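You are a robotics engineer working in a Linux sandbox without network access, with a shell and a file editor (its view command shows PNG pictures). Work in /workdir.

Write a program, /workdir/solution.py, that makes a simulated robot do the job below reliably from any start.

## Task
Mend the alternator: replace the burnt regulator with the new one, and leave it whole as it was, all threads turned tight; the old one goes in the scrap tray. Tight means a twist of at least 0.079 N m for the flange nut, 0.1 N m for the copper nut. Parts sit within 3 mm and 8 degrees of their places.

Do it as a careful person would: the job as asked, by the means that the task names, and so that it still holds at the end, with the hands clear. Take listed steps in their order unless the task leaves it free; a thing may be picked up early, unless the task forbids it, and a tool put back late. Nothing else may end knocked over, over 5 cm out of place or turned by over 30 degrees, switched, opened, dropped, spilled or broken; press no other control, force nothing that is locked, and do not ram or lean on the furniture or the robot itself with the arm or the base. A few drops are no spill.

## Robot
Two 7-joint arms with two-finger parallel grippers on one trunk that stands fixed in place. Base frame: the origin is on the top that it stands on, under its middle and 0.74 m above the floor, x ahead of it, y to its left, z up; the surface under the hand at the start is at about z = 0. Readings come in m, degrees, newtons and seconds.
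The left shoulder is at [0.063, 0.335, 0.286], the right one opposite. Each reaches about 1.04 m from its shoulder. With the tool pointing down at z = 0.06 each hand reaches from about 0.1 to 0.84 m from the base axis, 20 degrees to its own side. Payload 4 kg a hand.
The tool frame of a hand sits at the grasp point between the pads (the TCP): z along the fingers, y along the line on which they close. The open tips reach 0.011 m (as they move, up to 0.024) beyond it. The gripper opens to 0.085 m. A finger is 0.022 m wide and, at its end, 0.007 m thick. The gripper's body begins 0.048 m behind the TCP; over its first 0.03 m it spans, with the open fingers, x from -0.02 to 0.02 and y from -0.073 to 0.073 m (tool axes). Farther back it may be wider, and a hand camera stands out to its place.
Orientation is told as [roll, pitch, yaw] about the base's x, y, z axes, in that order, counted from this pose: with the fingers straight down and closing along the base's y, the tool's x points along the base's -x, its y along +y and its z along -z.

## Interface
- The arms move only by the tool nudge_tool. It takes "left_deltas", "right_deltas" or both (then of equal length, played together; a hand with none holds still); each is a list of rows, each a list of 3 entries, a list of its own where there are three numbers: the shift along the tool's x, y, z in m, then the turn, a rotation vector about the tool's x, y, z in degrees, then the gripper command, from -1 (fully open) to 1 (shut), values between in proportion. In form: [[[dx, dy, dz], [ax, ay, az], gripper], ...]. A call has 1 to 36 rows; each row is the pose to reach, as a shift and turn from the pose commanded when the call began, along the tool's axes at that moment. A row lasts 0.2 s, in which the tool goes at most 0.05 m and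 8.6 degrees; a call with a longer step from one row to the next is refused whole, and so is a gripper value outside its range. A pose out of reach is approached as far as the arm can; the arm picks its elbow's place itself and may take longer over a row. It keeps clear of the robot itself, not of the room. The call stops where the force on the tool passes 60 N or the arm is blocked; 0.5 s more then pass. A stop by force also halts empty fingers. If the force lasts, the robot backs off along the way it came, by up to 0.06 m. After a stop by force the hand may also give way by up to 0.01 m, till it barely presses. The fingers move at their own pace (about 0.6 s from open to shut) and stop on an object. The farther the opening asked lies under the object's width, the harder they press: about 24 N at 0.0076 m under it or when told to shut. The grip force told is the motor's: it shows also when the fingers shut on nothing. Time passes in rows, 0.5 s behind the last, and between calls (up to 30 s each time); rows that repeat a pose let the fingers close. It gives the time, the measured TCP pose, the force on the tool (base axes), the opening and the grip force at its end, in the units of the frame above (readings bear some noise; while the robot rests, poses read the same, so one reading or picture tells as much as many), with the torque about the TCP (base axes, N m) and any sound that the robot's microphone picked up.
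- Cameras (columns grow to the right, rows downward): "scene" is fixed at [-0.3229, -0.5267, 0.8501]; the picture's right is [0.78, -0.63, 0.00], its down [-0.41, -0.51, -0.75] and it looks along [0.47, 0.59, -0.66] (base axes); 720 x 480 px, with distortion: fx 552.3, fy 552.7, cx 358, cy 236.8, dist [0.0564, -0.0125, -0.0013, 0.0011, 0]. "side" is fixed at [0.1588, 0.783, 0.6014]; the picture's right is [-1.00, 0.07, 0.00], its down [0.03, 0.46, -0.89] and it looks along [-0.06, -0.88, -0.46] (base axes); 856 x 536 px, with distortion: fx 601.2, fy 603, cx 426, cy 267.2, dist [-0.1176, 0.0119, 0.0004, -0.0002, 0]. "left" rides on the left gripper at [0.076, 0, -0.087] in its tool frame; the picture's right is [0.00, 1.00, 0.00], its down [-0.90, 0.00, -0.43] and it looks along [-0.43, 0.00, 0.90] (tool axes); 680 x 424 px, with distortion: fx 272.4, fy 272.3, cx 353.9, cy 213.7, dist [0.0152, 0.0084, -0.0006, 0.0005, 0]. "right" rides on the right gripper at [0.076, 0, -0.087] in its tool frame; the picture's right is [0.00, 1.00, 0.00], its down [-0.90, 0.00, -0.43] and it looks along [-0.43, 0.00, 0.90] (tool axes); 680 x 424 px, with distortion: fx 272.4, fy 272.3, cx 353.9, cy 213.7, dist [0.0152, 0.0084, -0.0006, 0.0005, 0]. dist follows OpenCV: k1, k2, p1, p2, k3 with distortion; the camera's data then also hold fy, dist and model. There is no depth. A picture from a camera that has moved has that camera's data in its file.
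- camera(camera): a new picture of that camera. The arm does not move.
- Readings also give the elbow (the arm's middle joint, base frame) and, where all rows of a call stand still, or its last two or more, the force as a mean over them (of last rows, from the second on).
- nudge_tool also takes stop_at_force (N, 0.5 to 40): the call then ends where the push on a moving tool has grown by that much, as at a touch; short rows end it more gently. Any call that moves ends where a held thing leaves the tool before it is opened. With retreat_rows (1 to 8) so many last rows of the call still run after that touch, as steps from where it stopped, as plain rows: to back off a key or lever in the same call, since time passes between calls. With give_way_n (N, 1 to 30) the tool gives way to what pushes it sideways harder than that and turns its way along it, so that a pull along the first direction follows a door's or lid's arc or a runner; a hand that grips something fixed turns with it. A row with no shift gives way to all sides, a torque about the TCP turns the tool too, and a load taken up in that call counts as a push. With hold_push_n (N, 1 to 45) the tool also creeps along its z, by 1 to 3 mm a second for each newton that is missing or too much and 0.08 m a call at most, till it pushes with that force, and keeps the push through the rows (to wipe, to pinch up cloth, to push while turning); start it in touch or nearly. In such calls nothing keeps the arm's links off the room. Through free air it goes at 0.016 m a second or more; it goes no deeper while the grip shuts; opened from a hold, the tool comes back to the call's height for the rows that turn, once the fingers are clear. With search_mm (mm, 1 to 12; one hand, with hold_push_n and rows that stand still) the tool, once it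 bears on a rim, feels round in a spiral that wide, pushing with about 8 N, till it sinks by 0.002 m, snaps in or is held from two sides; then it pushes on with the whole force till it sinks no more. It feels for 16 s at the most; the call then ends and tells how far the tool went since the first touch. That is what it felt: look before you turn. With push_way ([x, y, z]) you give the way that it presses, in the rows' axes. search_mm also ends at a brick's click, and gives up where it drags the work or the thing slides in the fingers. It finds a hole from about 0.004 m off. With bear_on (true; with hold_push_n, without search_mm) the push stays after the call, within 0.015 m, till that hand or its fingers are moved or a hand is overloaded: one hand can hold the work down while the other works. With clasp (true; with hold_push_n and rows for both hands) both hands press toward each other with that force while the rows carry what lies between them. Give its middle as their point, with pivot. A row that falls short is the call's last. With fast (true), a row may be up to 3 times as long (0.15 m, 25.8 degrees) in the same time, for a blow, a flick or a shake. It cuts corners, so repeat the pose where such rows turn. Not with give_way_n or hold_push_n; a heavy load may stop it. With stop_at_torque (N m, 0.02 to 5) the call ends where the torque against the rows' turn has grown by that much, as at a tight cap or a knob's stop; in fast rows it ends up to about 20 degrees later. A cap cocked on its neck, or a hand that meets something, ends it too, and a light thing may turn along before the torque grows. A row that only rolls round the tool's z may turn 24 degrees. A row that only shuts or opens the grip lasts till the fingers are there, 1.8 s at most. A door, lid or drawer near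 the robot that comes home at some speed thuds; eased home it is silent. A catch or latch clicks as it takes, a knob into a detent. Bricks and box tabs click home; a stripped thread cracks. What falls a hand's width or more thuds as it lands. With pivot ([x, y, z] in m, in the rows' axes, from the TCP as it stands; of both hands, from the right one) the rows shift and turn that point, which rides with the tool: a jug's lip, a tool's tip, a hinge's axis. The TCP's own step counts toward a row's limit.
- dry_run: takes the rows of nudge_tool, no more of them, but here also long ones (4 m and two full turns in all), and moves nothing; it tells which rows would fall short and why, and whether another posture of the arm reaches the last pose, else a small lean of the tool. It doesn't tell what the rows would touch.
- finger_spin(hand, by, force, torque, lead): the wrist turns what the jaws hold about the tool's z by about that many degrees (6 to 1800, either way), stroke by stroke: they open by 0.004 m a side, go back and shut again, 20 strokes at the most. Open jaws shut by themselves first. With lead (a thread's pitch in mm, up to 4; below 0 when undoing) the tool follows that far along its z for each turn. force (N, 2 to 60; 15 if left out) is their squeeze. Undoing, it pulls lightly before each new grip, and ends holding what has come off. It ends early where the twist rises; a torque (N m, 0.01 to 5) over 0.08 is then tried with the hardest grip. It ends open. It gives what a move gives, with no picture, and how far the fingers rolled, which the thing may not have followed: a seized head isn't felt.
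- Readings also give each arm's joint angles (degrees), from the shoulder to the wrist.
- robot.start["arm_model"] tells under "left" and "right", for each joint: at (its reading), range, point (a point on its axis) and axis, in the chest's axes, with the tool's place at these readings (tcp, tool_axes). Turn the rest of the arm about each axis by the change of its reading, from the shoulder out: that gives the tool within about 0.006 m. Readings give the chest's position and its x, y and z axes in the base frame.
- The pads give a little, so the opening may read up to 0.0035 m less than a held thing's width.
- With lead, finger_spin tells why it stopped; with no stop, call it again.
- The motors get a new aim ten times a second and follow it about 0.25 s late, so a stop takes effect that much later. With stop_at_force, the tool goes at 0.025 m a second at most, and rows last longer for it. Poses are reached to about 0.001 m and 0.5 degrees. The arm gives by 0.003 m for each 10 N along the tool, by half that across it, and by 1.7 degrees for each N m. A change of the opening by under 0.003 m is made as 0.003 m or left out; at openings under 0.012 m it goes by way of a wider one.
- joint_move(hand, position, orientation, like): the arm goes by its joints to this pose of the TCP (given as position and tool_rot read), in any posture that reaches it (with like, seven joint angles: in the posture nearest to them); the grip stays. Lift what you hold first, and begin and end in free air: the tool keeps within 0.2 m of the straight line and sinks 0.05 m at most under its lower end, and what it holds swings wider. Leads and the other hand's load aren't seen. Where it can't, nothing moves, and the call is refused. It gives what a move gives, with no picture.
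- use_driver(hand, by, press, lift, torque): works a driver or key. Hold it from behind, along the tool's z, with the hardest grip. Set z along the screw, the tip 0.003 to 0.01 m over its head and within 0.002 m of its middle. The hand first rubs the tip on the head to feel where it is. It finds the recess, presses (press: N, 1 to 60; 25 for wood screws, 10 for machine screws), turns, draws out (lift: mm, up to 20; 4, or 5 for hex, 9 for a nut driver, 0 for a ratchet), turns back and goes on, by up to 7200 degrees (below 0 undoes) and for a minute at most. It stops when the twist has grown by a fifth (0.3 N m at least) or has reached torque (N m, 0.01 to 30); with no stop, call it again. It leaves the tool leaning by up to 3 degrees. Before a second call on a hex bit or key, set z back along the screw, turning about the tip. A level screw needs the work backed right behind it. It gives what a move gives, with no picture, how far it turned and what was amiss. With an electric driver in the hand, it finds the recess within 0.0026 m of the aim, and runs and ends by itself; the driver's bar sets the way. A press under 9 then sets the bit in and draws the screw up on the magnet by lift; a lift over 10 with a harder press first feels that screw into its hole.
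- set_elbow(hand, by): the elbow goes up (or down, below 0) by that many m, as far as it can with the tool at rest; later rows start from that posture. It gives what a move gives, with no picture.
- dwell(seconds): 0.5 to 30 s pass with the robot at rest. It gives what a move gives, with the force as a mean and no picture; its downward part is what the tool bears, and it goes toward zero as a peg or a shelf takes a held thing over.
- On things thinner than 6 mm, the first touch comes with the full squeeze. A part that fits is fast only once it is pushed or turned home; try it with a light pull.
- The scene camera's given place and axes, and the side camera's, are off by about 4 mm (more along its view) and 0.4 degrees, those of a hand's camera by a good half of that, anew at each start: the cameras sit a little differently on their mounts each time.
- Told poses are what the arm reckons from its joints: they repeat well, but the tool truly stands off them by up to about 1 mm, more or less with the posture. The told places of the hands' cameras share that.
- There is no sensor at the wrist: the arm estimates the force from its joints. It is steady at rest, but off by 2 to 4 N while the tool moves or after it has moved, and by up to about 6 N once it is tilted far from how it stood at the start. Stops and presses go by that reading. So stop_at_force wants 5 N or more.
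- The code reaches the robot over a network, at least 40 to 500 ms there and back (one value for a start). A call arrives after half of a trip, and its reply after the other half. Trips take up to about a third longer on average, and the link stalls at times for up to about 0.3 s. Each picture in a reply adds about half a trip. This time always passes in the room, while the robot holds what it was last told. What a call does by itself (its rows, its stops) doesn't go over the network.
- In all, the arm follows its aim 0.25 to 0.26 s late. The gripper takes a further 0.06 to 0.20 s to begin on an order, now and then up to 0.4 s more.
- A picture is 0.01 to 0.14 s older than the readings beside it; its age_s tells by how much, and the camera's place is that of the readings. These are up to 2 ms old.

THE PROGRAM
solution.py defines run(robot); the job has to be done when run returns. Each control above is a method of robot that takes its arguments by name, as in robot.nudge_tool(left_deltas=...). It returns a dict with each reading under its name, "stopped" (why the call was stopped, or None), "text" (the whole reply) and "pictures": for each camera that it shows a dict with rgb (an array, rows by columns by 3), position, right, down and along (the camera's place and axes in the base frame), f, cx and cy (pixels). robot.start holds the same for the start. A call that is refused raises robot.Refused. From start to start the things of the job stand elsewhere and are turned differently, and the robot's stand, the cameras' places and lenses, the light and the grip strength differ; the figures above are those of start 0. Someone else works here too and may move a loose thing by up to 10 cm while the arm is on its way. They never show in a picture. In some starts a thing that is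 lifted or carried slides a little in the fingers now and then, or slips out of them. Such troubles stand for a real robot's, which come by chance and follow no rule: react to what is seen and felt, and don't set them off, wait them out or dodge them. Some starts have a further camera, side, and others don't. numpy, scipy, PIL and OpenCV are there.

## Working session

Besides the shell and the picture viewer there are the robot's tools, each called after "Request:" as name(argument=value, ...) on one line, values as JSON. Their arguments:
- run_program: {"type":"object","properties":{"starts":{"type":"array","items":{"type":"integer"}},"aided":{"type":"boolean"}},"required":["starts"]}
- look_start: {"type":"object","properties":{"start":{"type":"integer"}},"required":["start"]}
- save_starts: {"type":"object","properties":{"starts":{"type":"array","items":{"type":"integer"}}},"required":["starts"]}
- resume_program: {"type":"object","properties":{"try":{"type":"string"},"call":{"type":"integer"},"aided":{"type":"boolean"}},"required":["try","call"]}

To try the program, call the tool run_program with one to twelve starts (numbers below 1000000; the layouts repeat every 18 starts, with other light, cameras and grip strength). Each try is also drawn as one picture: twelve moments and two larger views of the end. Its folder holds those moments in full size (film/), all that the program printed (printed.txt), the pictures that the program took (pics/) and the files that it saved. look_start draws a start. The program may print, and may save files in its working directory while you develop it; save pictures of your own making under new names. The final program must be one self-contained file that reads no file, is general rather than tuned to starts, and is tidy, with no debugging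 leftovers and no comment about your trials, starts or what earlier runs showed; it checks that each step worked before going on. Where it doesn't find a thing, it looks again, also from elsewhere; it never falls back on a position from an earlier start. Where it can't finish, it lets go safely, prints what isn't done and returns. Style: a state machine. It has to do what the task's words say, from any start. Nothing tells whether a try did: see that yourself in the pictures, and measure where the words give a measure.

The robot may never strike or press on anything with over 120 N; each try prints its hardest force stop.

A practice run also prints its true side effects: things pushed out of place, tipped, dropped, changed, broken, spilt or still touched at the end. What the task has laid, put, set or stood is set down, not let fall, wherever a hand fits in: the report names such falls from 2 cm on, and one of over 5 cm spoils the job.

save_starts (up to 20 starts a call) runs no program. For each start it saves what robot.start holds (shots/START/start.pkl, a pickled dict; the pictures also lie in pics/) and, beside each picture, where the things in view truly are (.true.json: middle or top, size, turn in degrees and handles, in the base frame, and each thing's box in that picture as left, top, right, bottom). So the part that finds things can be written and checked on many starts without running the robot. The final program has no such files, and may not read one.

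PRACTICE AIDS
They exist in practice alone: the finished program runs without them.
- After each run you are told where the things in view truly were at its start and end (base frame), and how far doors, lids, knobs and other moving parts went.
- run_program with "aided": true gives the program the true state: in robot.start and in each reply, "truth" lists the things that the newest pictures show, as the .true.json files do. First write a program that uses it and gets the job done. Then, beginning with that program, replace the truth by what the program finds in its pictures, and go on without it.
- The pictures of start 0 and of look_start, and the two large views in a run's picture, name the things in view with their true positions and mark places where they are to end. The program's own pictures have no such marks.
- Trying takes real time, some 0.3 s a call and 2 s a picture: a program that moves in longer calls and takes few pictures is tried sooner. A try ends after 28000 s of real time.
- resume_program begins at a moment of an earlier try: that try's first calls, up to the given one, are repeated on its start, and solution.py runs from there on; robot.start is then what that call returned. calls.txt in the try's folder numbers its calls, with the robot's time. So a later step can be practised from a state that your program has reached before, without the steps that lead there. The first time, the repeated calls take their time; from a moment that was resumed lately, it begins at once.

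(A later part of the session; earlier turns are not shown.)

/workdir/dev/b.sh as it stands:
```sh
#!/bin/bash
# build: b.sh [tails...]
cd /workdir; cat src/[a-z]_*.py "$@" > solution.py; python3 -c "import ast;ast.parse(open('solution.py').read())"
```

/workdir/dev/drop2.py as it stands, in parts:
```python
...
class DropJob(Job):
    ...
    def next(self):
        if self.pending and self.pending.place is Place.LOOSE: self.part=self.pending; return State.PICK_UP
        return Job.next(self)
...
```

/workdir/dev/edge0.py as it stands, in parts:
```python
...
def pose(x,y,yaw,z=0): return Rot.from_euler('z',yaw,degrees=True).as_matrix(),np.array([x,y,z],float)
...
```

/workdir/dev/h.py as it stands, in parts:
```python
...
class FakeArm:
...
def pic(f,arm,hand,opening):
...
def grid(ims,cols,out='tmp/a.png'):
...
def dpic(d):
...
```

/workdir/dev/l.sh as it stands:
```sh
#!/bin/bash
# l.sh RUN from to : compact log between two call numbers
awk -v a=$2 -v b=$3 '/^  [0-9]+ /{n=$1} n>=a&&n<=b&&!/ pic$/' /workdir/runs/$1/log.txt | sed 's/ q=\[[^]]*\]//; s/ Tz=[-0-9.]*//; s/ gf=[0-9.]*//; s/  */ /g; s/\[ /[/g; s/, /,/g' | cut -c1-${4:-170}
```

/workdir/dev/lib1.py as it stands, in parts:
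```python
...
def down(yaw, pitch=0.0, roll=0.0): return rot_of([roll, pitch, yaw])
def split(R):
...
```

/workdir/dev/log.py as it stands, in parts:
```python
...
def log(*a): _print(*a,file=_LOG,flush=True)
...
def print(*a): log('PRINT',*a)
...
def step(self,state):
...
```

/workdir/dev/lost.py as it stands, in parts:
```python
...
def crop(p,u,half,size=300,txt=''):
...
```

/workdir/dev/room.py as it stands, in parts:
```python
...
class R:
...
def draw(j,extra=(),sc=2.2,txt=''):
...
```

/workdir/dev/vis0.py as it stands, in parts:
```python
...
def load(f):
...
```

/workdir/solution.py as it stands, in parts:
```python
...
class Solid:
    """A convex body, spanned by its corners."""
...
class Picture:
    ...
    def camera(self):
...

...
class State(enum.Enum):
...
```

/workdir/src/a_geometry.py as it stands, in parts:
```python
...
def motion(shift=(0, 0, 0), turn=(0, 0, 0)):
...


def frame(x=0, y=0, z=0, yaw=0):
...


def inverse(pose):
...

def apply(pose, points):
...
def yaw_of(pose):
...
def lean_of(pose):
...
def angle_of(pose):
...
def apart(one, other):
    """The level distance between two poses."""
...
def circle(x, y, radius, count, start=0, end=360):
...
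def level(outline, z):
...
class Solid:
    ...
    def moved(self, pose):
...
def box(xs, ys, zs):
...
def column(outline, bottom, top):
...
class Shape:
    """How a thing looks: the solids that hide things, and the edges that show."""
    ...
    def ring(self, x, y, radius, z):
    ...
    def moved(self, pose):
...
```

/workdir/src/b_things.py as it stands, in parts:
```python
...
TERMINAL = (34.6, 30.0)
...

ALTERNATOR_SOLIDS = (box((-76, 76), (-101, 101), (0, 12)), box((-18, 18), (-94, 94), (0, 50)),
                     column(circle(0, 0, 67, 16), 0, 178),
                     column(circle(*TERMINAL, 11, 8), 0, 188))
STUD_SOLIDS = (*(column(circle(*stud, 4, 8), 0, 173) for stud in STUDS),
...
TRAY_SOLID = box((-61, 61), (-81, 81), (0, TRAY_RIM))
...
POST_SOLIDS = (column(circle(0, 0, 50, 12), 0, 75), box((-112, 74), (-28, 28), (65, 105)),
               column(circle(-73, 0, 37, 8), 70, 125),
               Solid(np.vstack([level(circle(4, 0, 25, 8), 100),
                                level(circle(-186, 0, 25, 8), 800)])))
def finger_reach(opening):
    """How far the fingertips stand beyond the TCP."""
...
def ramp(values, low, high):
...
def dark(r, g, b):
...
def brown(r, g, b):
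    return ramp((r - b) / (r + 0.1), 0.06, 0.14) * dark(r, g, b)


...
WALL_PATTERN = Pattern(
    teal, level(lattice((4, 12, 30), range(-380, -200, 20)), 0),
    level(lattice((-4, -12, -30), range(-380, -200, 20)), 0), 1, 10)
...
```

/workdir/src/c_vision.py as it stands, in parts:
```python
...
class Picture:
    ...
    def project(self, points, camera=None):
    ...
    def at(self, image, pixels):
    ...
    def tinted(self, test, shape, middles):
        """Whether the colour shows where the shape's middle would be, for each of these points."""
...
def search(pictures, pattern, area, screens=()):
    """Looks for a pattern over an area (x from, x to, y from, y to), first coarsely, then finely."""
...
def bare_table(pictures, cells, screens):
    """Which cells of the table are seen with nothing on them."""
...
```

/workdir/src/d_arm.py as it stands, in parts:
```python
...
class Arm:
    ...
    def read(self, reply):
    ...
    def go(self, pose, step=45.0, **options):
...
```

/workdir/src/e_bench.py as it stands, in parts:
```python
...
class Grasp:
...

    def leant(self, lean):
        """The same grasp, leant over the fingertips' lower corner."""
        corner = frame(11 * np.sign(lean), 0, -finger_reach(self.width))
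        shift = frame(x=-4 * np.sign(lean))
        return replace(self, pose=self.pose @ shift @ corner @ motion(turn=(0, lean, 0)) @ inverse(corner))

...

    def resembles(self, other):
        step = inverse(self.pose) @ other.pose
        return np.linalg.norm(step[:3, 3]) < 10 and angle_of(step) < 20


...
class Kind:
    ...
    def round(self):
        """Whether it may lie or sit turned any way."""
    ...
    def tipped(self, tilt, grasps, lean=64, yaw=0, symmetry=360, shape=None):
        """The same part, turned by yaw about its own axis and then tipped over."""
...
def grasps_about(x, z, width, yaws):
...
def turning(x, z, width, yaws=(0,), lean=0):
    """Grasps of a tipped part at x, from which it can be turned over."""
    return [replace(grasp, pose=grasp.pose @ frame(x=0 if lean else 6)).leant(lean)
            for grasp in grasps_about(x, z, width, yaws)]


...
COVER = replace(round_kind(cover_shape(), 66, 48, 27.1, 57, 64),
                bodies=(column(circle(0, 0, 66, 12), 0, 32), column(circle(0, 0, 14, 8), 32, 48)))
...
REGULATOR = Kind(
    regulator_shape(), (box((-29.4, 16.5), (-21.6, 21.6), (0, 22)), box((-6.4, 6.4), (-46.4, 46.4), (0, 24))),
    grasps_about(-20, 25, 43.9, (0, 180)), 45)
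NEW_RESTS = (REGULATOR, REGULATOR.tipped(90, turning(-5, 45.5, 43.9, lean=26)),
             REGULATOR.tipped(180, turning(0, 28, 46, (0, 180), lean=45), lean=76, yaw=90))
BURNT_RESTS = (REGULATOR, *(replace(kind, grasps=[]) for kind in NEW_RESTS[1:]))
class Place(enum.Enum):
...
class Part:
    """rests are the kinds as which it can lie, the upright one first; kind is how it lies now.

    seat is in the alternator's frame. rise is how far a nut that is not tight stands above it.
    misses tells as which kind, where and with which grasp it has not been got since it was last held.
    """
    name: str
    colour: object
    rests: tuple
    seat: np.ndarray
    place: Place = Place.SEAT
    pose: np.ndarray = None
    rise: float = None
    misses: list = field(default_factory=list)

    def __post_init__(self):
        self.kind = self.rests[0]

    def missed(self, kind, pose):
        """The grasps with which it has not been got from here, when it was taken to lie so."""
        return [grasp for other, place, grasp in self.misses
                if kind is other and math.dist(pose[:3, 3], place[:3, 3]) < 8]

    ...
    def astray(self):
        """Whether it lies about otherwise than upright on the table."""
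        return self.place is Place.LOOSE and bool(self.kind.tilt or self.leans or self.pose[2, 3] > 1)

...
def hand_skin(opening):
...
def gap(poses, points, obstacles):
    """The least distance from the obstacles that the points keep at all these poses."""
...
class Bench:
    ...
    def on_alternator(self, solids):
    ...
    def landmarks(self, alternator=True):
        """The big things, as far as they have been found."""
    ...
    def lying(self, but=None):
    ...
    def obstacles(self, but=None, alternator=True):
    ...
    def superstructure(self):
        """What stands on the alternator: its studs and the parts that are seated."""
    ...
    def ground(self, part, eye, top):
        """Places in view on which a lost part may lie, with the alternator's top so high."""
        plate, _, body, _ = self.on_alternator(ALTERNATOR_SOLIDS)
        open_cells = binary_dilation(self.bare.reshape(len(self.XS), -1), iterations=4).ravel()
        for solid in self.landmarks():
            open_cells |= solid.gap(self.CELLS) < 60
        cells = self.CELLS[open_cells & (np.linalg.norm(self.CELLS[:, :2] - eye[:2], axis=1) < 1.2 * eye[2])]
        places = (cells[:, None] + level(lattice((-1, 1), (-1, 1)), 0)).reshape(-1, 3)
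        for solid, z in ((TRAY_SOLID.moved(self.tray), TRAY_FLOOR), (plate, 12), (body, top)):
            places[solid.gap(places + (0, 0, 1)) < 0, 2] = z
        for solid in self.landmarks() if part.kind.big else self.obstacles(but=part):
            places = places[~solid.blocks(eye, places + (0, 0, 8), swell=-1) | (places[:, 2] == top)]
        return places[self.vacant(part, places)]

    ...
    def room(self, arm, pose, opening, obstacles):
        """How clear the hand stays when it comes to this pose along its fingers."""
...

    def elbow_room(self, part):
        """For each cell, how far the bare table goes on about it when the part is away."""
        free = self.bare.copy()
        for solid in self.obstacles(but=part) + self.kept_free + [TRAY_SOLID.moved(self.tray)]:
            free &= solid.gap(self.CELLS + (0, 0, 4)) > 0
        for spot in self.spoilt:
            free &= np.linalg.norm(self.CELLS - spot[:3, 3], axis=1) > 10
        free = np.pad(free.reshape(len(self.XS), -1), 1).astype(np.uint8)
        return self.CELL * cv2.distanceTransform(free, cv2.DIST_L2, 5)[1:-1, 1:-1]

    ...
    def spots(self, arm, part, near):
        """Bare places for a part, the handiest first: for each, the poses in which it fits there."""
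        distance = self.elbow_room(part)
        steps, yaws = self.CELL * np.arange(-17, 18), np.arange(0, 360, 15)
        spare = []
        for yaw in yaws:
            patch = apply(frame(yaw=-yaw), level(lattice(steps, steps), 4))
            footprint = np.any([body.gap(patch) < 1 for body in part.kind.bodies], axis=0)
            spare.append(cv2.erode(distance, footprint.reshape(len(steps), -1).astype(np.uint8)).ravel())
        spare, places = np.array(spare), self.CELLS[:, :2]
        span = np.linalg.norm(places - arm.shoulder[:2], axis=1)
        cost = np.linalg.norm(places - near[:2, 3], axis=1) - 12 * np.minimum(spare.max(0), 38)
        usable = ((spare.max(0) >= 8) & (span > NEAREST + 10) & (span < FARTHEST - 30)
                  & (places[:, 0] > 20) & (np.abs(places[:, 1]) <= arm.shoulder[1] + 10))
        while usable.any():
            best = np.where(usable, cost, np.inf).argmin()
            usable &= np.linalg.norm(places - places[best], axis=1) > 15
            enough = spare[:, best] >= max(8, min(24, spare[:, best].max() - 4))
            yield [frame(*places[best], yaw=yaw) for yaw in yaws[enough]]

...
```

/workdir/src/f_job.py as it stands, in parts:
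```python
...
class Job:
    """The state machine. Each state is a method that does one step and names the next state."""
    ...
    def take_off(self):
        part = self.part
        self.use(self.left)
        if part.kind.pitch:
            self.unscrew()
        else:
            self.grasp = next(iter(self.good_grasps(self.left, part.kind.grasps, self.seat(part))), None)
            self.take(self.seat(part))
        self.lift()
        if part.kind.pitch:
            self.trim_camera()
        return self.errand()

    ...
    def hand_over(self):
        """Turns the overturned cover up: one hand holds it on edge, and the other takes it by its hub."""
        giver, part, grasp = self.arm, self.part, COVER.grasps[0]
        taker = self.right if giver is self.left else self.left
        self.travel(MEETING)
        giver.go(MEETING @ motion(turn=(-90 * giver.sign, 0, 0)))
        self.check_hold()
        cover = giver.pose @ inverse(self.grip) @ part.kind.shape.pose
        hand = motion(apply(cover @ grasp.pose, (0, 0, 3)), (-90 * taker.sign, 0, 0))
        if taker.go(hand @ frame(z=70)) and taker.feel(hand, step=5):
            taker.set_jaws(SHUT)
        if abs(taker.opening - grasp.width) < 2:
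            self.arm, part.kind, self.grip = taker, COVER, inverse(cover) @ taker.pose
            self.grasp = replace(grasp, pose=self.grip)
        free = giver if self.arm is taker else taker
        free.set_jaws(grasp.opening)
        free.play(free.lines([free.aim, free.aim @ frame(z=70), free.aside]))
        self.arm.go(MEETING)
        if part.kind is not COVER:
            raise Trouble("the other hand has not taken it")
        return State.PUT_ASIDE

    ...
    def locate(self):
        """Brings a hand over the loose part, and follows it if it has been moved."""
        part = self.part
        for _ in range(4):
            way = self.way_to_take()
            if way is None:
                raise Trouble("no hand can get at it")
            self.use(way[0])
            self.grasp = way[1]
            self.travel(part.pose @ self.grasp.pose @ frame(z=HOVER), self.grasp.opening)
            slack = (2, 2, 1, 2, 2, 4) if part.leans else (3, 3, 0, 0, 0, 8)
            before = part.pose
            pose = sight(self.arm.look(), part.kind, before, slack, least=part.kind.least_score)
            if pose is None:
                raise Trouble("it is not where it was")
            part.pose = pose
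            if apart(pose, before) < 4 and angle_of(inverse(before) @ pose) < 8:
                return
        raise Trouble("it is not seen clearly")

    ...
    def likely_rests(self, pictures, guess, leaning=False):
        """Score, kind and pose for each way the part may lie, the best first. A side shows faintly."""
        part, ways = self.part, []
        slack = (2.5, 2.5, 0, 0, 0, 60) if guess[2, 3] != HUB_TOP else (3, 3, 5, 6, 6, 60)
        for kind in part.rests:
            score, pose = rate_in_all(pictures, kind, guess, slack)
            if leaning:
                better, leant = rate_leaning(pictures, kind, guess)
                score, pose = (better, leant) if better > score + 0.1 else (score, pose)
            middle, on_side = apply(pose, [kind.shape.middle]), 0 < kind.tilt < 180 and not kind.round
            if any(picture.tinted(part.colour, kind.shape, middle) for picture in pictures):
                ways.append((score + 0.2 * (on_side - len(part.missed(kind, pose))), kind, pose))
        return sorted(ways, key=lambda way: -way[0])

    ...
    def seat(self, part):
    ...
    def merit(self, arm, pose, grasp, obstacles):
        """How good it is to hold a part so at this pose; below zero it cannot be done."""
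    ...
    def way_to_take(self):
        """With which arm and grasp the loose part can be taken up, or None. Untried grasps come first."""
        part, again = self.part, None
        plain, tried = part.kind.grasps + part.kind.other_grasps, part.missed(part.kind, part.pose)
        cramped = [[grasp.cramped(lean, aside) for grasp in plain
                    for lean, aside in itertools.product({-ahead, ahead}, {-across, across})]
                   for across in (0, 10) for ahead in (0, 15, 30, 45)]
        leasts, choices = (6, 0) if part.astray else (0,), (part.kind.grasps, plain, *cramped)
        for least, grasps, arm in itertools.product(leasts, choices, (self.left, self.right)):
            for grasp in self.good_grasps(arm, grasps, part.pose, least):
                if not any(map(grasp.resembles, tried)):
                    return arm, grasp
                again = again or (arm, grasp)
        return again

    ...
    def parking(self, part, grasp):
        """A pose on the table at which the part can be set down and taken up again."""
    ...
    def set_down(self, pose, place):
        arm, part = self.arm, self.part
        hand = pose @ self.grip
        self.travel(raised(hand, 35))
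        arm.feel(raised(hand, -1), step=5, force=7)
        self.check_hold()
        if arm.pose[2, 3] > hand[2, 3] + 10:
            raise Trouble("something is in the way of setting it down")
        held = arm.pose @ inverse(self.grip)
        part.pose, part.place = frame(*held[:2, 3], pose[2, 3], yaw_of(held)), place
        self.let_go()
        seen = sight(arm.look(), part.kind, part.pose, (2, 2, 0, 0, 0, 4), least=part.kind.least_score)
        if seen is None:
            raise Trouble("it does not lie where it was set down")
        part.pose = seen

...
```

View /workdir/tmp/a.png

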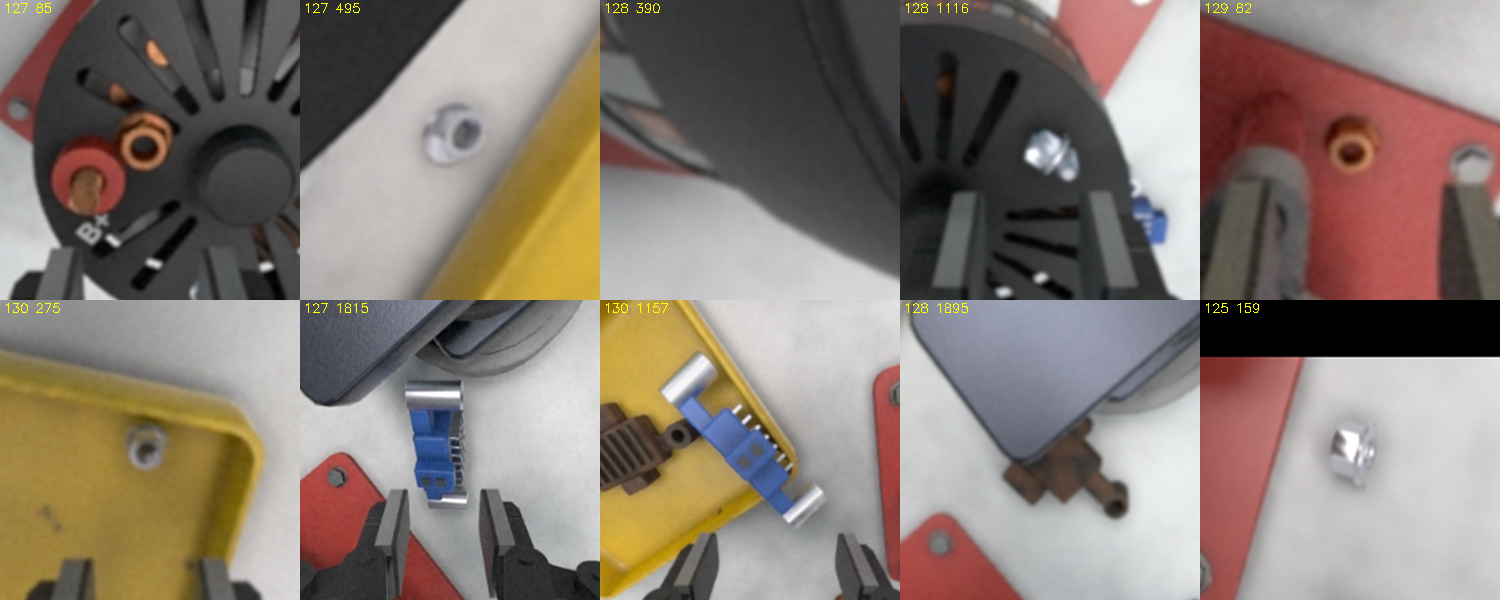

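```bash
cd /workdir && cat > dev/at.py <<'E'
__name__='x'; exec(open('/workdir/dev/room.py').read())
def job_at(run,n):
    run='runs/'+run; D=pickle.load(open(run+'/pics.pkl','rb')); fs=sorted(f for f in glob.glob(run+'/pics/*.png') if not os.path.basename(f).startswith('000')); fs.sort(key=lambda f:int(os.path.basename(f).split('_')[0]))
    for d,f in zip(D,fs): d['file']=f
    a=FakeArm(); a.mount=D[0]['mount']; a.mount_error=D[9]['error']
    P=[pic(f,a,d['hand'],d['opening']) for d,f in zip(D[:4],fs)]
    j=Job(R()); j.arm=j.left; b=j.bench; d=[d for d in D if d['n']<=n][-1]; b.alternator,b.leaflet,b.tray=d['alt'],d['leaflet'],D[9]['tray']
    b.wall,j.ws=search(P,WALL_PATTERN,(450,800,-5,5),POST_SOLIDS)
    m=re.search(r'^SURVEY \[.*?\] \[.*?\] \[.*?\] \[(.*?)\]',open(run+'/log.txt').read(),re.M); j.new.pose=frame(*map(float,m[1].split())); j.new.place=Place.LOOSE
    b.bare=bare_table(P,b.CELLS,b.landmarks()); b.tray=d['tray']
    for body in b.lying(): b.bare|=body.gap(b.CELLS)<8
    b.kept_free=[COVER.bodies[0].moved(j.parking(j.cover,COVER.grasps[0]))]
    for e in D:
        if e['n']>n or not e['part']: continue
        p=next(p for p in b.parts if p.name==e['part'] and np.allclose(p.seat,e['seat'])); j.part=p
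        if p is j.cover: b.kept_free=[]
        if e['pose'] is not None: p.pose=e['pose']; p.place=Place[e['place']]; p.kind=next(k for k in p.rests if k.tilt==e['tilt'])
    j.D=D; return j
def diag(j,pose,kind=None):
    p=j.part; p.pose=pose; p.place=Place.LOOSE; p.kind=kind or p.rests[0]; t=time.time(); w=j.way_to_take()
    if w: h=pose@w[1].pose; print('  way',w[0].side,h[:3,3],'yaw',round(yaw_of(h)),'lean',lean_of(h),'serves',w[1].serves,'room %.1f'%j.bench.room(w[0],h,w[1].opening,j.bench.obstacles(but=p,alternator=not p.on_top)+(j.bench.superstructure() if p.on_top else [])),'%.0fs'%(time.time()-t))
    else: print('  no way %.0fs'%(time.time()-t))
    return w
E
cat > /tmp/t.py <<'E'
exec(open('/workdir/dev/at.py').read())
ims=[]
for run,n,pos in [('038_start127',70,(230,132,161)),('038_start127',470,(238,-5,0)),('038_start128',385,(268,168,12)),('038_start129',84,(177,38,12)),('038_start130',276,(156,-164,4))]:
    j=job_at(run,n); print(run,j.part.name,(inverse(j.bench.alternator)@frame(*pos))[:3,3],(inverse(j.bench.tray)@frame(*pos))[:3,3]); diag(j,frame(*pos))
    ims.append(draw(j,[level(circle(*pos[:2],8,8),0)],txt=run))
for run,n in [('038_start125',160),('038_start129',760),('038_start124',378)]:
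    j=job_at(run,n); ims.append(draw(j,[s.corners for s in j.bench.kept_free],txt=run))
grid(ims,4)
E
python3 /tmp/t.py; dev/l.sh 038_start127 66 84 200 | grep -v "pic$" | head -40; dev/l.sh 038_start128 380 392 200 | head -20
```

```text
038_start127 copper nut [ 29.35  11.83 161.  ] [ 34.9  229.48 161.  ]
  way left [246.4  115.61 188.24] yaw -45 lean [31.82 31.82  0.  ] serves False room 2.2 4s
038_start127 flange nut [  37.32 -125.16    0.  ] [17.8  93.32  0.  ]
  no way 3s
038_start128 flange nut [68.14 47.54 12.  ] [206.21 236.68  12.  ]
  way right [274.7  174.69  40.78] yaw 45 lean [-21.21  21.21   0.  ] serves False room 2.6 1s
038_start129 copper nut [-23.19 -82.04  12.  ] [-80.95 124.37  12.  ]
  no way 14s
038_start130 flange nut [ -43.7  -283.72    4.  ] [-33.16 -63.15   4.  ]
  no way 4s
 66 [192] l 7 [220.8 166.1 244.7 -45.5] w=27.2 F=[-0.8,-0.8,1.7] T [30.5 -18.2 -83.5 145.5] tilt 0 
 69 [194] l 6 [165.4 117.3 219.6 -63.4] w=27.2 F=[0.5,-1.0,1.2] T abs [229. 132. 161. 100.] tilt 0 
 72 [197] l 6 [154.4 209.4 219.7 -51.8] w=27.2 F=[-0.8,0.3,1.4] T abs [229. 132. 161. 100.] tilt 0 
 75 [199] l 8 [86.1 124.7 220.2 -82.7] w=27.2 F=[0.1,-1.4,0.3] T abs [229. 132. 161. 100.] tilt 0 
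 78 [202] l 7 [172.1 20.5 220. -70.4] w=27.2 F=[-0.3,-0.4,-0.4] T abs [229. 132. 161. 100.] tilt 0 
 81 [204] l 7 [252.3 107.8 219.3 -49.2] w=27.2 F=[-1.5,0.2,0.8] T [-33.6 -1.8 -58.2 149.2] tilt 0 
 places [[231.0,131.0,161.0],[163.0,115.0,161.0],[247.0,161.0,161.0],[235.0,95.0,161.0],[159.0,91.0,161.0],[241.0,135.0,161.0]] true [([229,132,166],0)]
 84 [209] l 5 [217.2 147.7 232.5 -49.2] w=27.2 F=[-1.4,-0.9,-0.2] T [19.5 -1.3 -71.5 149.2] tilt 0 
 places [[281.0,45.0,0.0],[55.0,225.0,0.0],[269.0,167.0,12.0],[83.0,195.0,0.0],[87.0,63.0,0.0],[241.0,-1.0,0.0]] true [([266,167,10],0),([174,80,165],0)]
 382 [650] l 12 [303.5 15.9 121.9 -52.2] w=24.0 F=[-1.1,1.6,-1.8] T abs [174. 80. 161. 0.] tilt 0 
 rests 1 [(104,0.83,[283.0,46.0,0.0,0.0])] bare False true ([266,167,10],0)
 385 [655] l 20 [260.5 -5.2 181.4 68. ] w=24.0 F=[-0.6,1.5,-0.5] T abs [174. 80. 161. 0.] tilt 0 
 rests 2 [(104,0.8,[280.0,47.0,0.0,-6.0]),(0.0,0.34,[275.0,40.0,0.0,0.0])] bare False true ([266,167,10],0)
 388 [664] l 36 [316.8 50.6 120.9 -172. ] w=24.0 F=[-2.0,0.1,-0.6] T abs [174. 80. 161. 0.] tilt 0 
 389 [664] l 1 [317.6 50.3 122.1 -172.3] w=24.0 F=[-2.2,1.0,-0.8] T abs [174. 80. 161. 0.] tilt 0 
 rests 3 [(0.0,0.22,[275.0,40.0,0.0,0.0])] bare False true ([266,167,10],0)
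 392 [670] l 16 [52.6 170.9 181.9 -92.6] w=24.0 F=[-2.2,0.3,-0.8] T abs [174. 80. 161. 0.] tilt 0 
```

View /workdir/tmp/a.png

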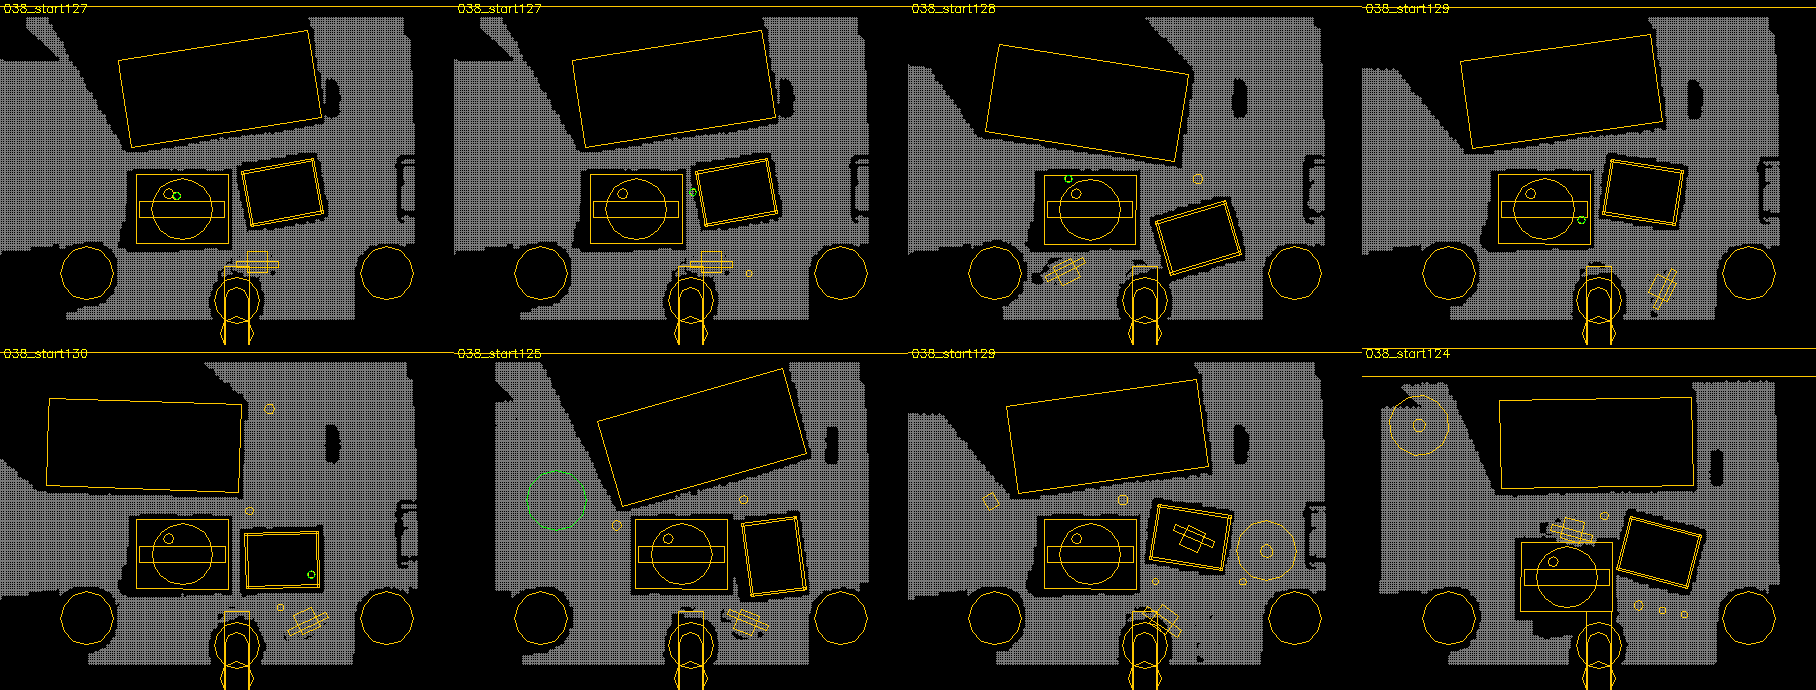

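```bash
cd /workdir && cat > /tmp/t.py <<'E'
exec(open('/workdir/dev/at.py').read())
j=job_at('038_start124',378); p=j.part=j.cover; p.kind=COVER; p.place=Place.HAND; j.arm=j.right
g=replace(COVER.grasps[0],pose=frame(0,0,60,30)); ob=j.bench.obstacles(but=p)
for k,poses in enumerate(j.bench.spots(j.left,p,j.seat(p))):
    if k%4==0: print(poses[0][:2,3],len(poses),[round(max(j.merit(a,q,g,ob) for q in poses),1) for a in(j.left,j.right)],end='; ')
D=[d for d in j.D if d['state']=='SURVEY']
ims=[]
for run,ns in (('038_start129',(82,102,105)),('038_start128',(385,392,410))):
    jj=job_at(run,500)
    for d in jj.D:
        if d['n'] in ns:
            pc=dpic(d); im=bgr(pc)
            for s in jj.bench.on_alternator(ALTERNATOR_SOLIDS[:3]):
                u=pc.project(s.corners)
                if abs(u).max()<3000: cv2.polylines(im,[cv2.convexHull(u.round().astype(np.int32))],True,(0,255,0))
            ims.append(im[:,60:620])
grid(ims,3)
E
python3 /tmp/t.py; echo; python3 - <<'E'
import glob,re,collections
C=collections.defaultdict(list)
for f in glob.glob('/workdir/runs/038_*/log.txt'):
    S=[re.match(r'STATE (\w+) (.*?) [\d.None]+ call (\d+) t \d+ cpu (\d+)',l) for l in open(f) if l.startswith('STATE')]; S=[s for s in S if s]
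    for a,b in zip(S,S[1:]): C[a[1],a[2]].append((int(b[4])-int(a[4]),int(b[3])-int(a[3])))
for k,v in sorted(C.items(),key=lambda kv:-sum(x[0] for x in kv[1]))[:10]: print(k,len(v),'cpu',sum(x[0] for x in v),'calls',sum(x[1] for x in v))
E
```

```text
[320. 336.] 24 [16.0, -1]; [336. 324.] 24 [16.0, -1]; [332. 308.] 24 [15.9, -1]; [ 240. -316.] 24 [16.0, -1]; [ 196. -300.] 12 [15.0, -1]; 
('SEARCH', 'burnt regulator') 23 cpu 11965 calls 1580
('SEARCH', 'slip ring guard') 20 cpu 3509 calls 800
('SEARCH', 'new regulator') 10 cpu 2385 calls 358
('SEARCH', 'alternator cover') 13 cpu 1894 calls 125
('SEARCH', 'flange nut') 34 cpu 1512 calls 2557
('PICK_UP', 'flange nut') 35 cpu 145 calls 210
('PICK_UP', 'copper nut') 18 cpu 110 calls 138
('SEARCH', 'copper nut') 19 cpu 109 calls 592
('PICK_UP', 'burnt regulator') 21 cpu 93 calls 111
('SURVEY', 'None') 6 cpu 81 calls 162
```

View /workdir/tmp/a.png

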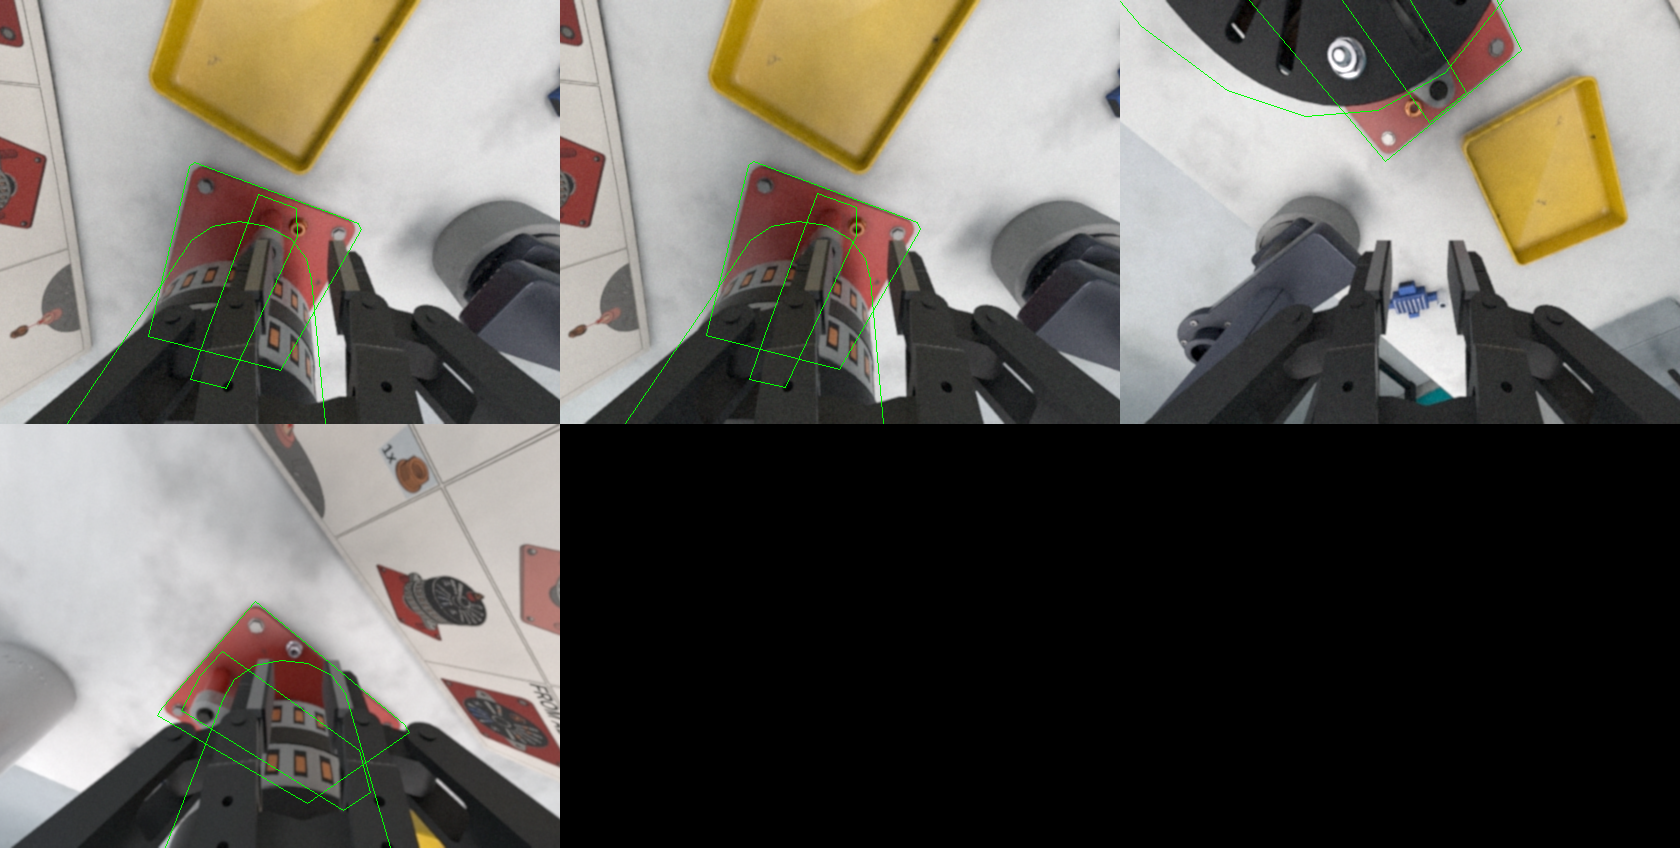

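```bash
cd /workdir && cat > /tmp/t.py <<'E'
exec(open('/workdir/dev/at.py').read())
ims=[]
for run,ns,y in (('038_start129',(82,105),-80),('038_start128',(410,407),80)):
    jj=job_at(run,500)
    for d in jj.D:
        if d['n'] in ns:
            pc=dpic(d); sh=Shape(2).ring(0,y,12.5,12).ring(0,y,12.5,66).ring(0,y,12.5,48).ring(0,0,62,12)
            c=pc.project(apply(d['alt'],[(0,y,40)]))[0]; im=crop(pc,c,50,400)
            for u in (pc.project(apply(d['alt'],sh.outline))-c+50)*4: cv2.circle(im,tuple(map(int,u)),1,(0,255,0),-1)
            ims.append(im)
grid(ims,4)
E
sed -i "s#^__name__='x'; exec(open('/workdir/dev/room.py').read())#__name__='x'; exec(open('/workdir/dev/lost.py').read()); exec(open('/workdir/dev/room.py').read())#" dev/at.py; python3 /tmp/t.py
```

```text
(no output)
```

View /workdir/tmp/a.png

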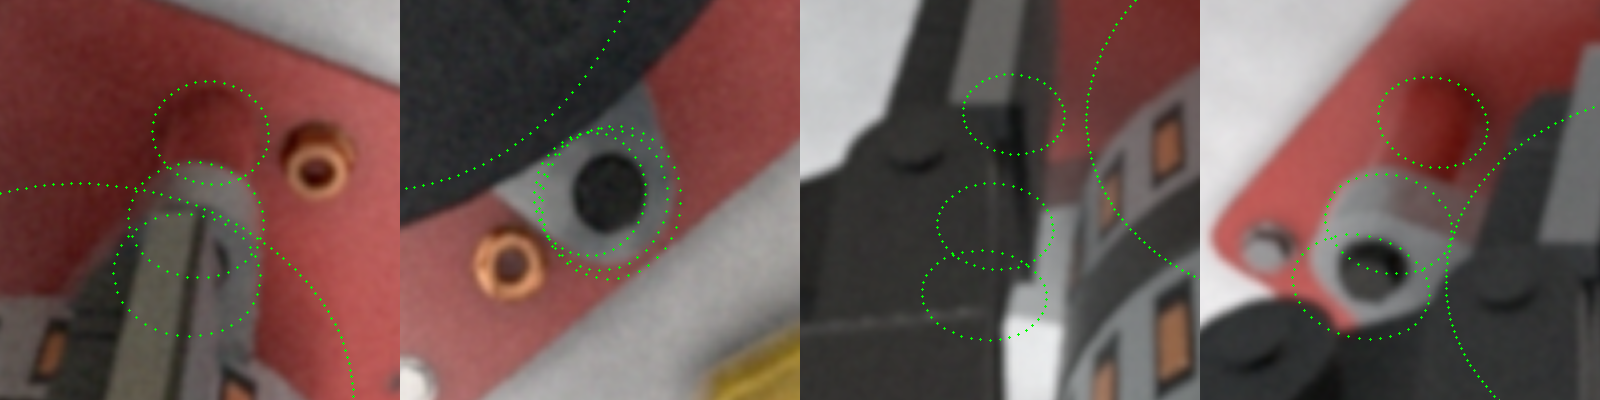

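```bash
cd /workdir && cp -r src bak/src_038 && python3 - <<'E'
import sys
sys.path.insert(0,'dev'); from ed import sub
sub('src/b_things.py',
 ("    return ramp((r - b) / (r + 0.1), 0.06, 0.14) * dark(r, g, b)",
  "    return ramp(-abs((r - b) / (r + 0.1) - 0.25), -0.19, -0.11) * dark(r, g, b)"),
 ("""box((-76, 76), (-101, 101), (0, 12)), box((-18, 18), (-94, 94), (0, 50)),
                     column(circle(0, 0, 67, 16), 0, 178),
                     column(circle(*TERMINAL, 11, 8), 0, 188))""",
  """box((-76, 76), (-101, 101), (0, 12)), column(circle(0, 0, 67, 16), 0, 178),
                     column(circle(*TERMINAL, 11, 8), 0, 188),
                     *(column(circle(0, y, 13, 8), 0, 63) for y in (-80, -68, 68, 80)))"""))
sub('src/e_bench.py',
 (("    def leant(self, lean):","    def resembles"),
  '''    def leant(self, lean, shift):
        """The same grasp, shifted along the pads and leant over the fingertips' lower corner."""
        corner = frame(11 * np.sign(lean), 0, -finger_reach(self.width))
        return replace(self, pose=self.pose @ frame(shift) @ corner @ motion(turn=(0, lean, 0)) @ inverse(corner))

    def cramped(self, lean, shift, aside):
        """The same grasp with the jaws less open, and leant over one fingertip's outer edge too."""
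        opening = self.width + 8
        edge = frame(0, -np.sign(aside) * (opening / 2 + 7.5), -finger_reach(self.width))
        pose = self.leant(lean, shift).pose @ edge @ motion(turn=(aside, 0, 0)) @ inverse(edge)
        return replace(self, pose=pose, opening=opening, serves=self.serves and shift == aside == 0)

'''),
 ("""    return [replace(grasp, pose=grasp.pose @ frame(x=0 if lean else 6)).leant(lean)
            for grasp in grasps_about(x, z, width, yaws)]""",
  """    return [grasp.leant(lean, -4 if lean else 6) for grasp in grasps_about(x, z, width, yaws)]"""),
 ("""             REGULATOR.tipped(180, turning(0, 28, 46""","""             REGULATOR.tipped(90, turning(2, 62, 14, lean=15), yaw=180, lean=70),
             REGULATOR.tipped(180, turning(0, 28, 46"""),
 ("    misses tells as which kind,","    strayed tells that it has been searched for and found since it was last set down.\n    misses tells as which kind,"),
 ("    rise: float = None\n    misses","    rise: float = None\n    strayed: bool = False\n    misses"),
 ("""        \"\"\"Whether it lies about otherwise than upright on the table.\"\"\"
        return self.place is Place.LOOSE and bool(self.kind.tilt or self.leans or self.pose[2, 3] > 1)""",
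  """        \"\"\"Whether it lies about otherwise than upright at a place that was chosen for it.\"\"\"
        return self.place is Place.LOOSE and (self.strayed or self.kind.tilt > 0)"""),
 ("plate, _, body, _ = self.on_alternator(ALTERNATOR_SOLIDS)","plate, body = self.on_alternator(ALTERNATOR_SOLIDS[:2])"),
 ("    def elbow_room(self, part):","    def elbow_room(self, part, reserved=()):"),
 ("for solid in self.obstacles(but=part) + self.kept_free + [TRAY_SOLID.moved(self.tray)]:","for solid in (*self.obstacles(but=part), *reserved, TRAY_SOLID.moved(self.tray)):"),
 ("        distance = self.elbow_room(part)\n        steps","        distance = self.elbow_room(part, self.kept_free)\n        steps"))
sub('src/f_job.py',
 ("""        hand = motion(apply(cover @ grasp.pose, (0, 0, 3)), (-90 * taker.sign, 0, 0))
        if taker.go(""","""        hand = motion(apply(cover @ grasp.pose, (0, 0, 3)), (-90 * taker.sign, 0, 0)) @ motion(turn=(0, 20, 0))
        if taker.go("""),
 ("if apart(pose, before) < 4 and angle_of(inverse(before) @ pose) < 8:","if apart(pose, before) < 4 and angle_of(inverse(before) @ pose) < (8 if part.kind.big else 20):"),
 ("""            middle, on_side = apply(pose, [kind.shape.middle]), 0 < kind.tilt < 180 and not kind.round
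            if any(picture.tinted(part.colour, kind.shape, middle) for picture in pictures):
                ways.append((score + 0.2 * (on_side - len(part.missed(kind, pose))), kind, pose))""",
  """            middle, faint = apply(pose, [kind.shape.middle]), 0 < kind.tilt < 180 and not kind.big
            if any(picture.tinted(part.colour, kind.shape, middle) for picture in pictures):
                ways.append((score + 0.2 * (faint - len(part.missed(kind, pose))), kind, pose))"""),
 ("""        part = self.part
        if part.pose[2, 3] > 100 and apart""","""        part = self.part
        part.strayed = True
        if part.pose[2, 3] > 100 and apart"""),
 ("        part.pose, part.place = frame(*held[:2, 3], pose[2, 3], yaw_of(held)), place\n","        part.pose, part.place, part.strayed = frame(*held[:2, 3], pose[2, 3], yaw_of(held)), place, False\n"),
 (("        cramped = [[grasp.cramped(lean, aside)","        leasts, choices"),
  """        cramped = [[grasp.cramped(side * lean, -side * shift, aside) for grasp in plain
                    for side, aside in itertools.product((1, -1) if shift else (1,), {-across, across})]
                   for across in (0, 10) for lean, shift in ((0, 0), (0, 6), (15, 4), (30, 7), (45, 11))]
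"""))
E
grep -n "round" src/e_bench.py | grep -n "symmetry\|tipped" ; cat > /tmp/t.py <<'E'
exec(open('/workdir/dev/at.py').read())
for k in NEW_RESTS[1:]:
    g=k.grasps[0]; sk=apply(g.pose,hand_skin(round(g.opening))); print(k.tilt,apply(k.shape.pose,[(12.5,0,10),(-4,0,8)]).round(1).tolist(),g.pose[:3,3],min(s.gap(apply(inverse(k.shape.pose),sk)).min() for s in k.shape.solids), sk[:,2].min())
for run,n,pos in [('038_start127',70,(230,132,161)),('038_start127',470,(238,-5,0)),('038_start128',385,(268,168,12)),('038_start129',84,(177,38,12)),('038_start130',276,(156,-164,4))]:
    j=job_at(run,n); print(run,j.part.name); j.part.strayed=True; diag(j,frame(*pos))
E
python3 /tmp/t.py
```

```text
3:114:def round_kind(shape, radius, height, width, grip_height, travel, symmetry=360, **more):
5:129:BUSH = round_kind(bush_shape(), 10.5, 12, 20.9, 26, 32, symmetry=15)
90 [[-2.0, 0.0, 4.0], [-4.0, 0.0, 20.5]] [ 1.5   0.   48.15] 4.153040031514813 26.523613853495984
90 [[-2.0, 0.0, 41.5], [-4.0, -0.0, 25.0]] [ 4.58  0.   64.03] 2.715348559904651 38.69184343037106
180 [[-0.0, 18.8, 14.0], [0.0, 2.3, 16.0]] [14.13  0.   29.6 ] 7.249999999999993 8.937836667436382
038_start127 copper nut
  way right [233.21 126.88 190.17] yaw 79 lean [45.86 -0.8   0.  ] serves False room 2.3 18s
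038_start127 flange nut
  way left [242.42   1.    29.01] yaw -90 lean [ 0. 10.  0.] serves False room 2.1 7s
038_start128 flange nut
  way left [272.48 175.69  42.96] yaw 33 lean [-23.91  20.47   0.  ] serves False room 2.0 6s
038_start129 copper nut
  no way 24s
038_start130 flange nut
  way left [ 160.42 -158.     33.01] yaw -90 lean [ 0. 10.  0.] serves False room 2.3 1s
```

```bash
cd /workdir && sed -i 's/turning(2, 62, 14, lean=15)/turning(-3, 62, 14, lean=15)/' src/e_bench.py && sed -n '58,68p' runs/038_start127/calls.txt | cut -c1-150; dev/l.sh 038_start127 58 68 130; wc -l runs/038_start127/calls.txt
```

```text
58 178.4 s dry_run
59 183.4 s nudge_tool
60 183.8 s dry_run
61 185.4 s nudge_tool
62 187.0 s dwell
63 188.4 s nudge_tool
64 189.8 s nudge_tool
65 190.0 s dry_run
66 192.1 s nudge_tool
67 192.2 s camera
68 192.5 s dry_run
 59 [183] l 22 [235.5 150. 224.3 -45.9] w=12.7 F=[-0.7,-0.3,0.1] T [-0.3 -0.4 -26.3 149.9] tilt 0 
STATE PUT_ASIDE copper nut 0.0 call 59 t 183 cpu 15
 61 [185] l 4 [195.2 58.3 239.8 -60.6] w=23.1 F=[-1.3,-1.1,1.1] T abs [229. 132. 161. 100.] tilt 0 
DROP copper nut [222.1 119.6 239.4 -50.7]
PRINT copper nut dropped
NOTE HAND [([0.229,0.132,0.166],10.0,0)]
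STATE BACK_OFF copper nut 0.0 call 62 t 187 cpu 15
 63 [188] l 1 [195.4 58.6 239.8 -60.5] w=27.2 F=[-1.3,-1.1,1.1] T abs [229. 132. 161. 100.] tilt 0 
 64 [190] l 4 [195.9 59.3 284.7 -60.5] w=27.2 F=[-0.5,-0.6,-0.7] T abs [229. 132. 161. 100.] tilt 0 
STATE SEARCH copper nut 0.0 call 64 t 190 cpu 15
 66 [192] l 7 [220.8 166.1 244.7 -45.5] w=27.2 F=[-0.8,-0.8,1.7] T [30.5 -18.2 -83.5 145.5] tilt 0 
2140 runs/038_start127/calls.txt
```

```bash
cd /workdir && cat > dev/res.py <<'E'
# res.py RUN,CALL ... : builds solution.py with a harness that resumes these tries (CALL: first SEARCH after that call)
exec(open('/workdir/dev/at.py').read())
import base64,zlib
CASES=[]
for spec in sys.argv[1:]:
    run,n=spec.split(','); L=open('runs/%s/log.txt'%run).read()
    m=next(m for m in re.finditer(r'^STATE SEARCH (.*?) [\d.]+ call (\d+) t (\d+)',L,re.M) if int(m[2])>=int(n)); n=int(m[2])
    j=job_at(run,n); d=next(d for d in j.D if d['n']>n); b=j.bench
    j.part=next(p for p in b.parts if p.name==d['part'] and np.allclose(p.seat,d['seat'])); j.part.place=Place.UNKNOWN; j.part.pose=d['pose']
    if j.part is j.cover: b.kept_free=[]
    if j.part is j.new and j.burnt.place is not Place.TRAY: j.burnt.place=Place.TRAY; j.burnt.pose=frame(900,0,0)
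    for p in b.parts:
        if p.place in(Place.UNKNOWN,Place.HAND) and p is not j.part: p.place=Place.TRAY; p.pose=frame(900,0,0)
    left=[e for e in j.D if e['side']=='left' and e['n']<=d['n']][-1]
    CASES.append(dict(t=int(m[3]),alt=b.alternator,leaflet=b.leaflet,tray=b.tray,wall=b.wall,bare=b.bare,kept=[s.corners for s in b.kept_free],error=left['error'],
        part=b.parts.index(j.part),parts=[(p.place.name,p.pose,p.rests.index(p.kind)) for p in b.parts]))
    print(run,n,m[1],'t',m[3])
tail='''

import base64,zlib
CASES=_pickle.loads(zlib.decompress(base64.b64decode(%r)))
class ResJob(Job):
    def __init__(self,robot):
        st=dict(robot.dwell(seconds=0.5)); st['pictures']={s:robot.camera(camera=s)['pictures'][s] for s in('left','right')}; robot.start=st
        Job.__init__(self,robot); c=min(CASES,key=lambda c:abs(c['t']-st['clock'])); b=self.bench
        b.alternator,b.leaflet,b.tray,b.wall,b.bare=c['alt'],c['leaflet'],c['tray'],c['wall'],c['bare']; b.kept_free=[Solid(k) for k in c['kept']]
        self.left.mount_error=c['error']; self.arm=self.left; self.left.jaws=round(self.left.opening)
        for p,(pl,pose,k) in zip(b.parts,c['parts']): p.place,p.pose,p.kind=Place[pl],pose,p.rests[k]
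        self.part=self.lost=b.parts[c['part']]; log('DROP',self.part.name,'['); log('NOTE HAND')
    def search_rounds(self): return itertools.islice(Job.search_rounds(self),2)
    def next(self): self.part=self.lost; return State.PICK_UP if self.part.place is Place.LOOSE else self.ok()
    def ok(self): log('NOTE OK'); return State.DONE
    def errand(self):
        e=Job.errand(self)
        if self.part is not self.burnt and self.arm is self.left and self.grasp.serves and not self.part.kind.tilt: return self.ok()
        return e
    def run(self):
        state=State.SEARCH; fails=0
        while state not in(State.DONE,State.GIVE_UP) and fails<5 and self.arm.robot.n<400:
            try: state=self.step(state)
            except Exception as e: print(self.part and self.part.name,e); state=State.BACK_OFF; fails+=1
DevJob=ResJob
'''%base64.b64encode(zlib.compress(pickle.dumps(CASES)))
open('tmp/res_tail.py','w').write(tail); os.system('dev/b.sh dev/log.py tmp/res_tail.py')
E
python3 dev/res.py 038_start127,61 038_start124,348 038_start125,128 038_start130,254 038_start128,362 038_start127,440 038_start129,727 038_start130,1091 038_start128,1102
```

```text
038_start127 64 copper nut t 190
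038_start124 351 alternator cover t 827
038_start125 131 flange nut t 366
038_start130 257 flange nut t 578
038_start128 365 flange nut t 620
038_start127 443 flange nut t 885
038_start129 730 new regulator t 1700
038_start130 1094 new regulator t 2353
038_start128 1105 flange nut t 2127
```

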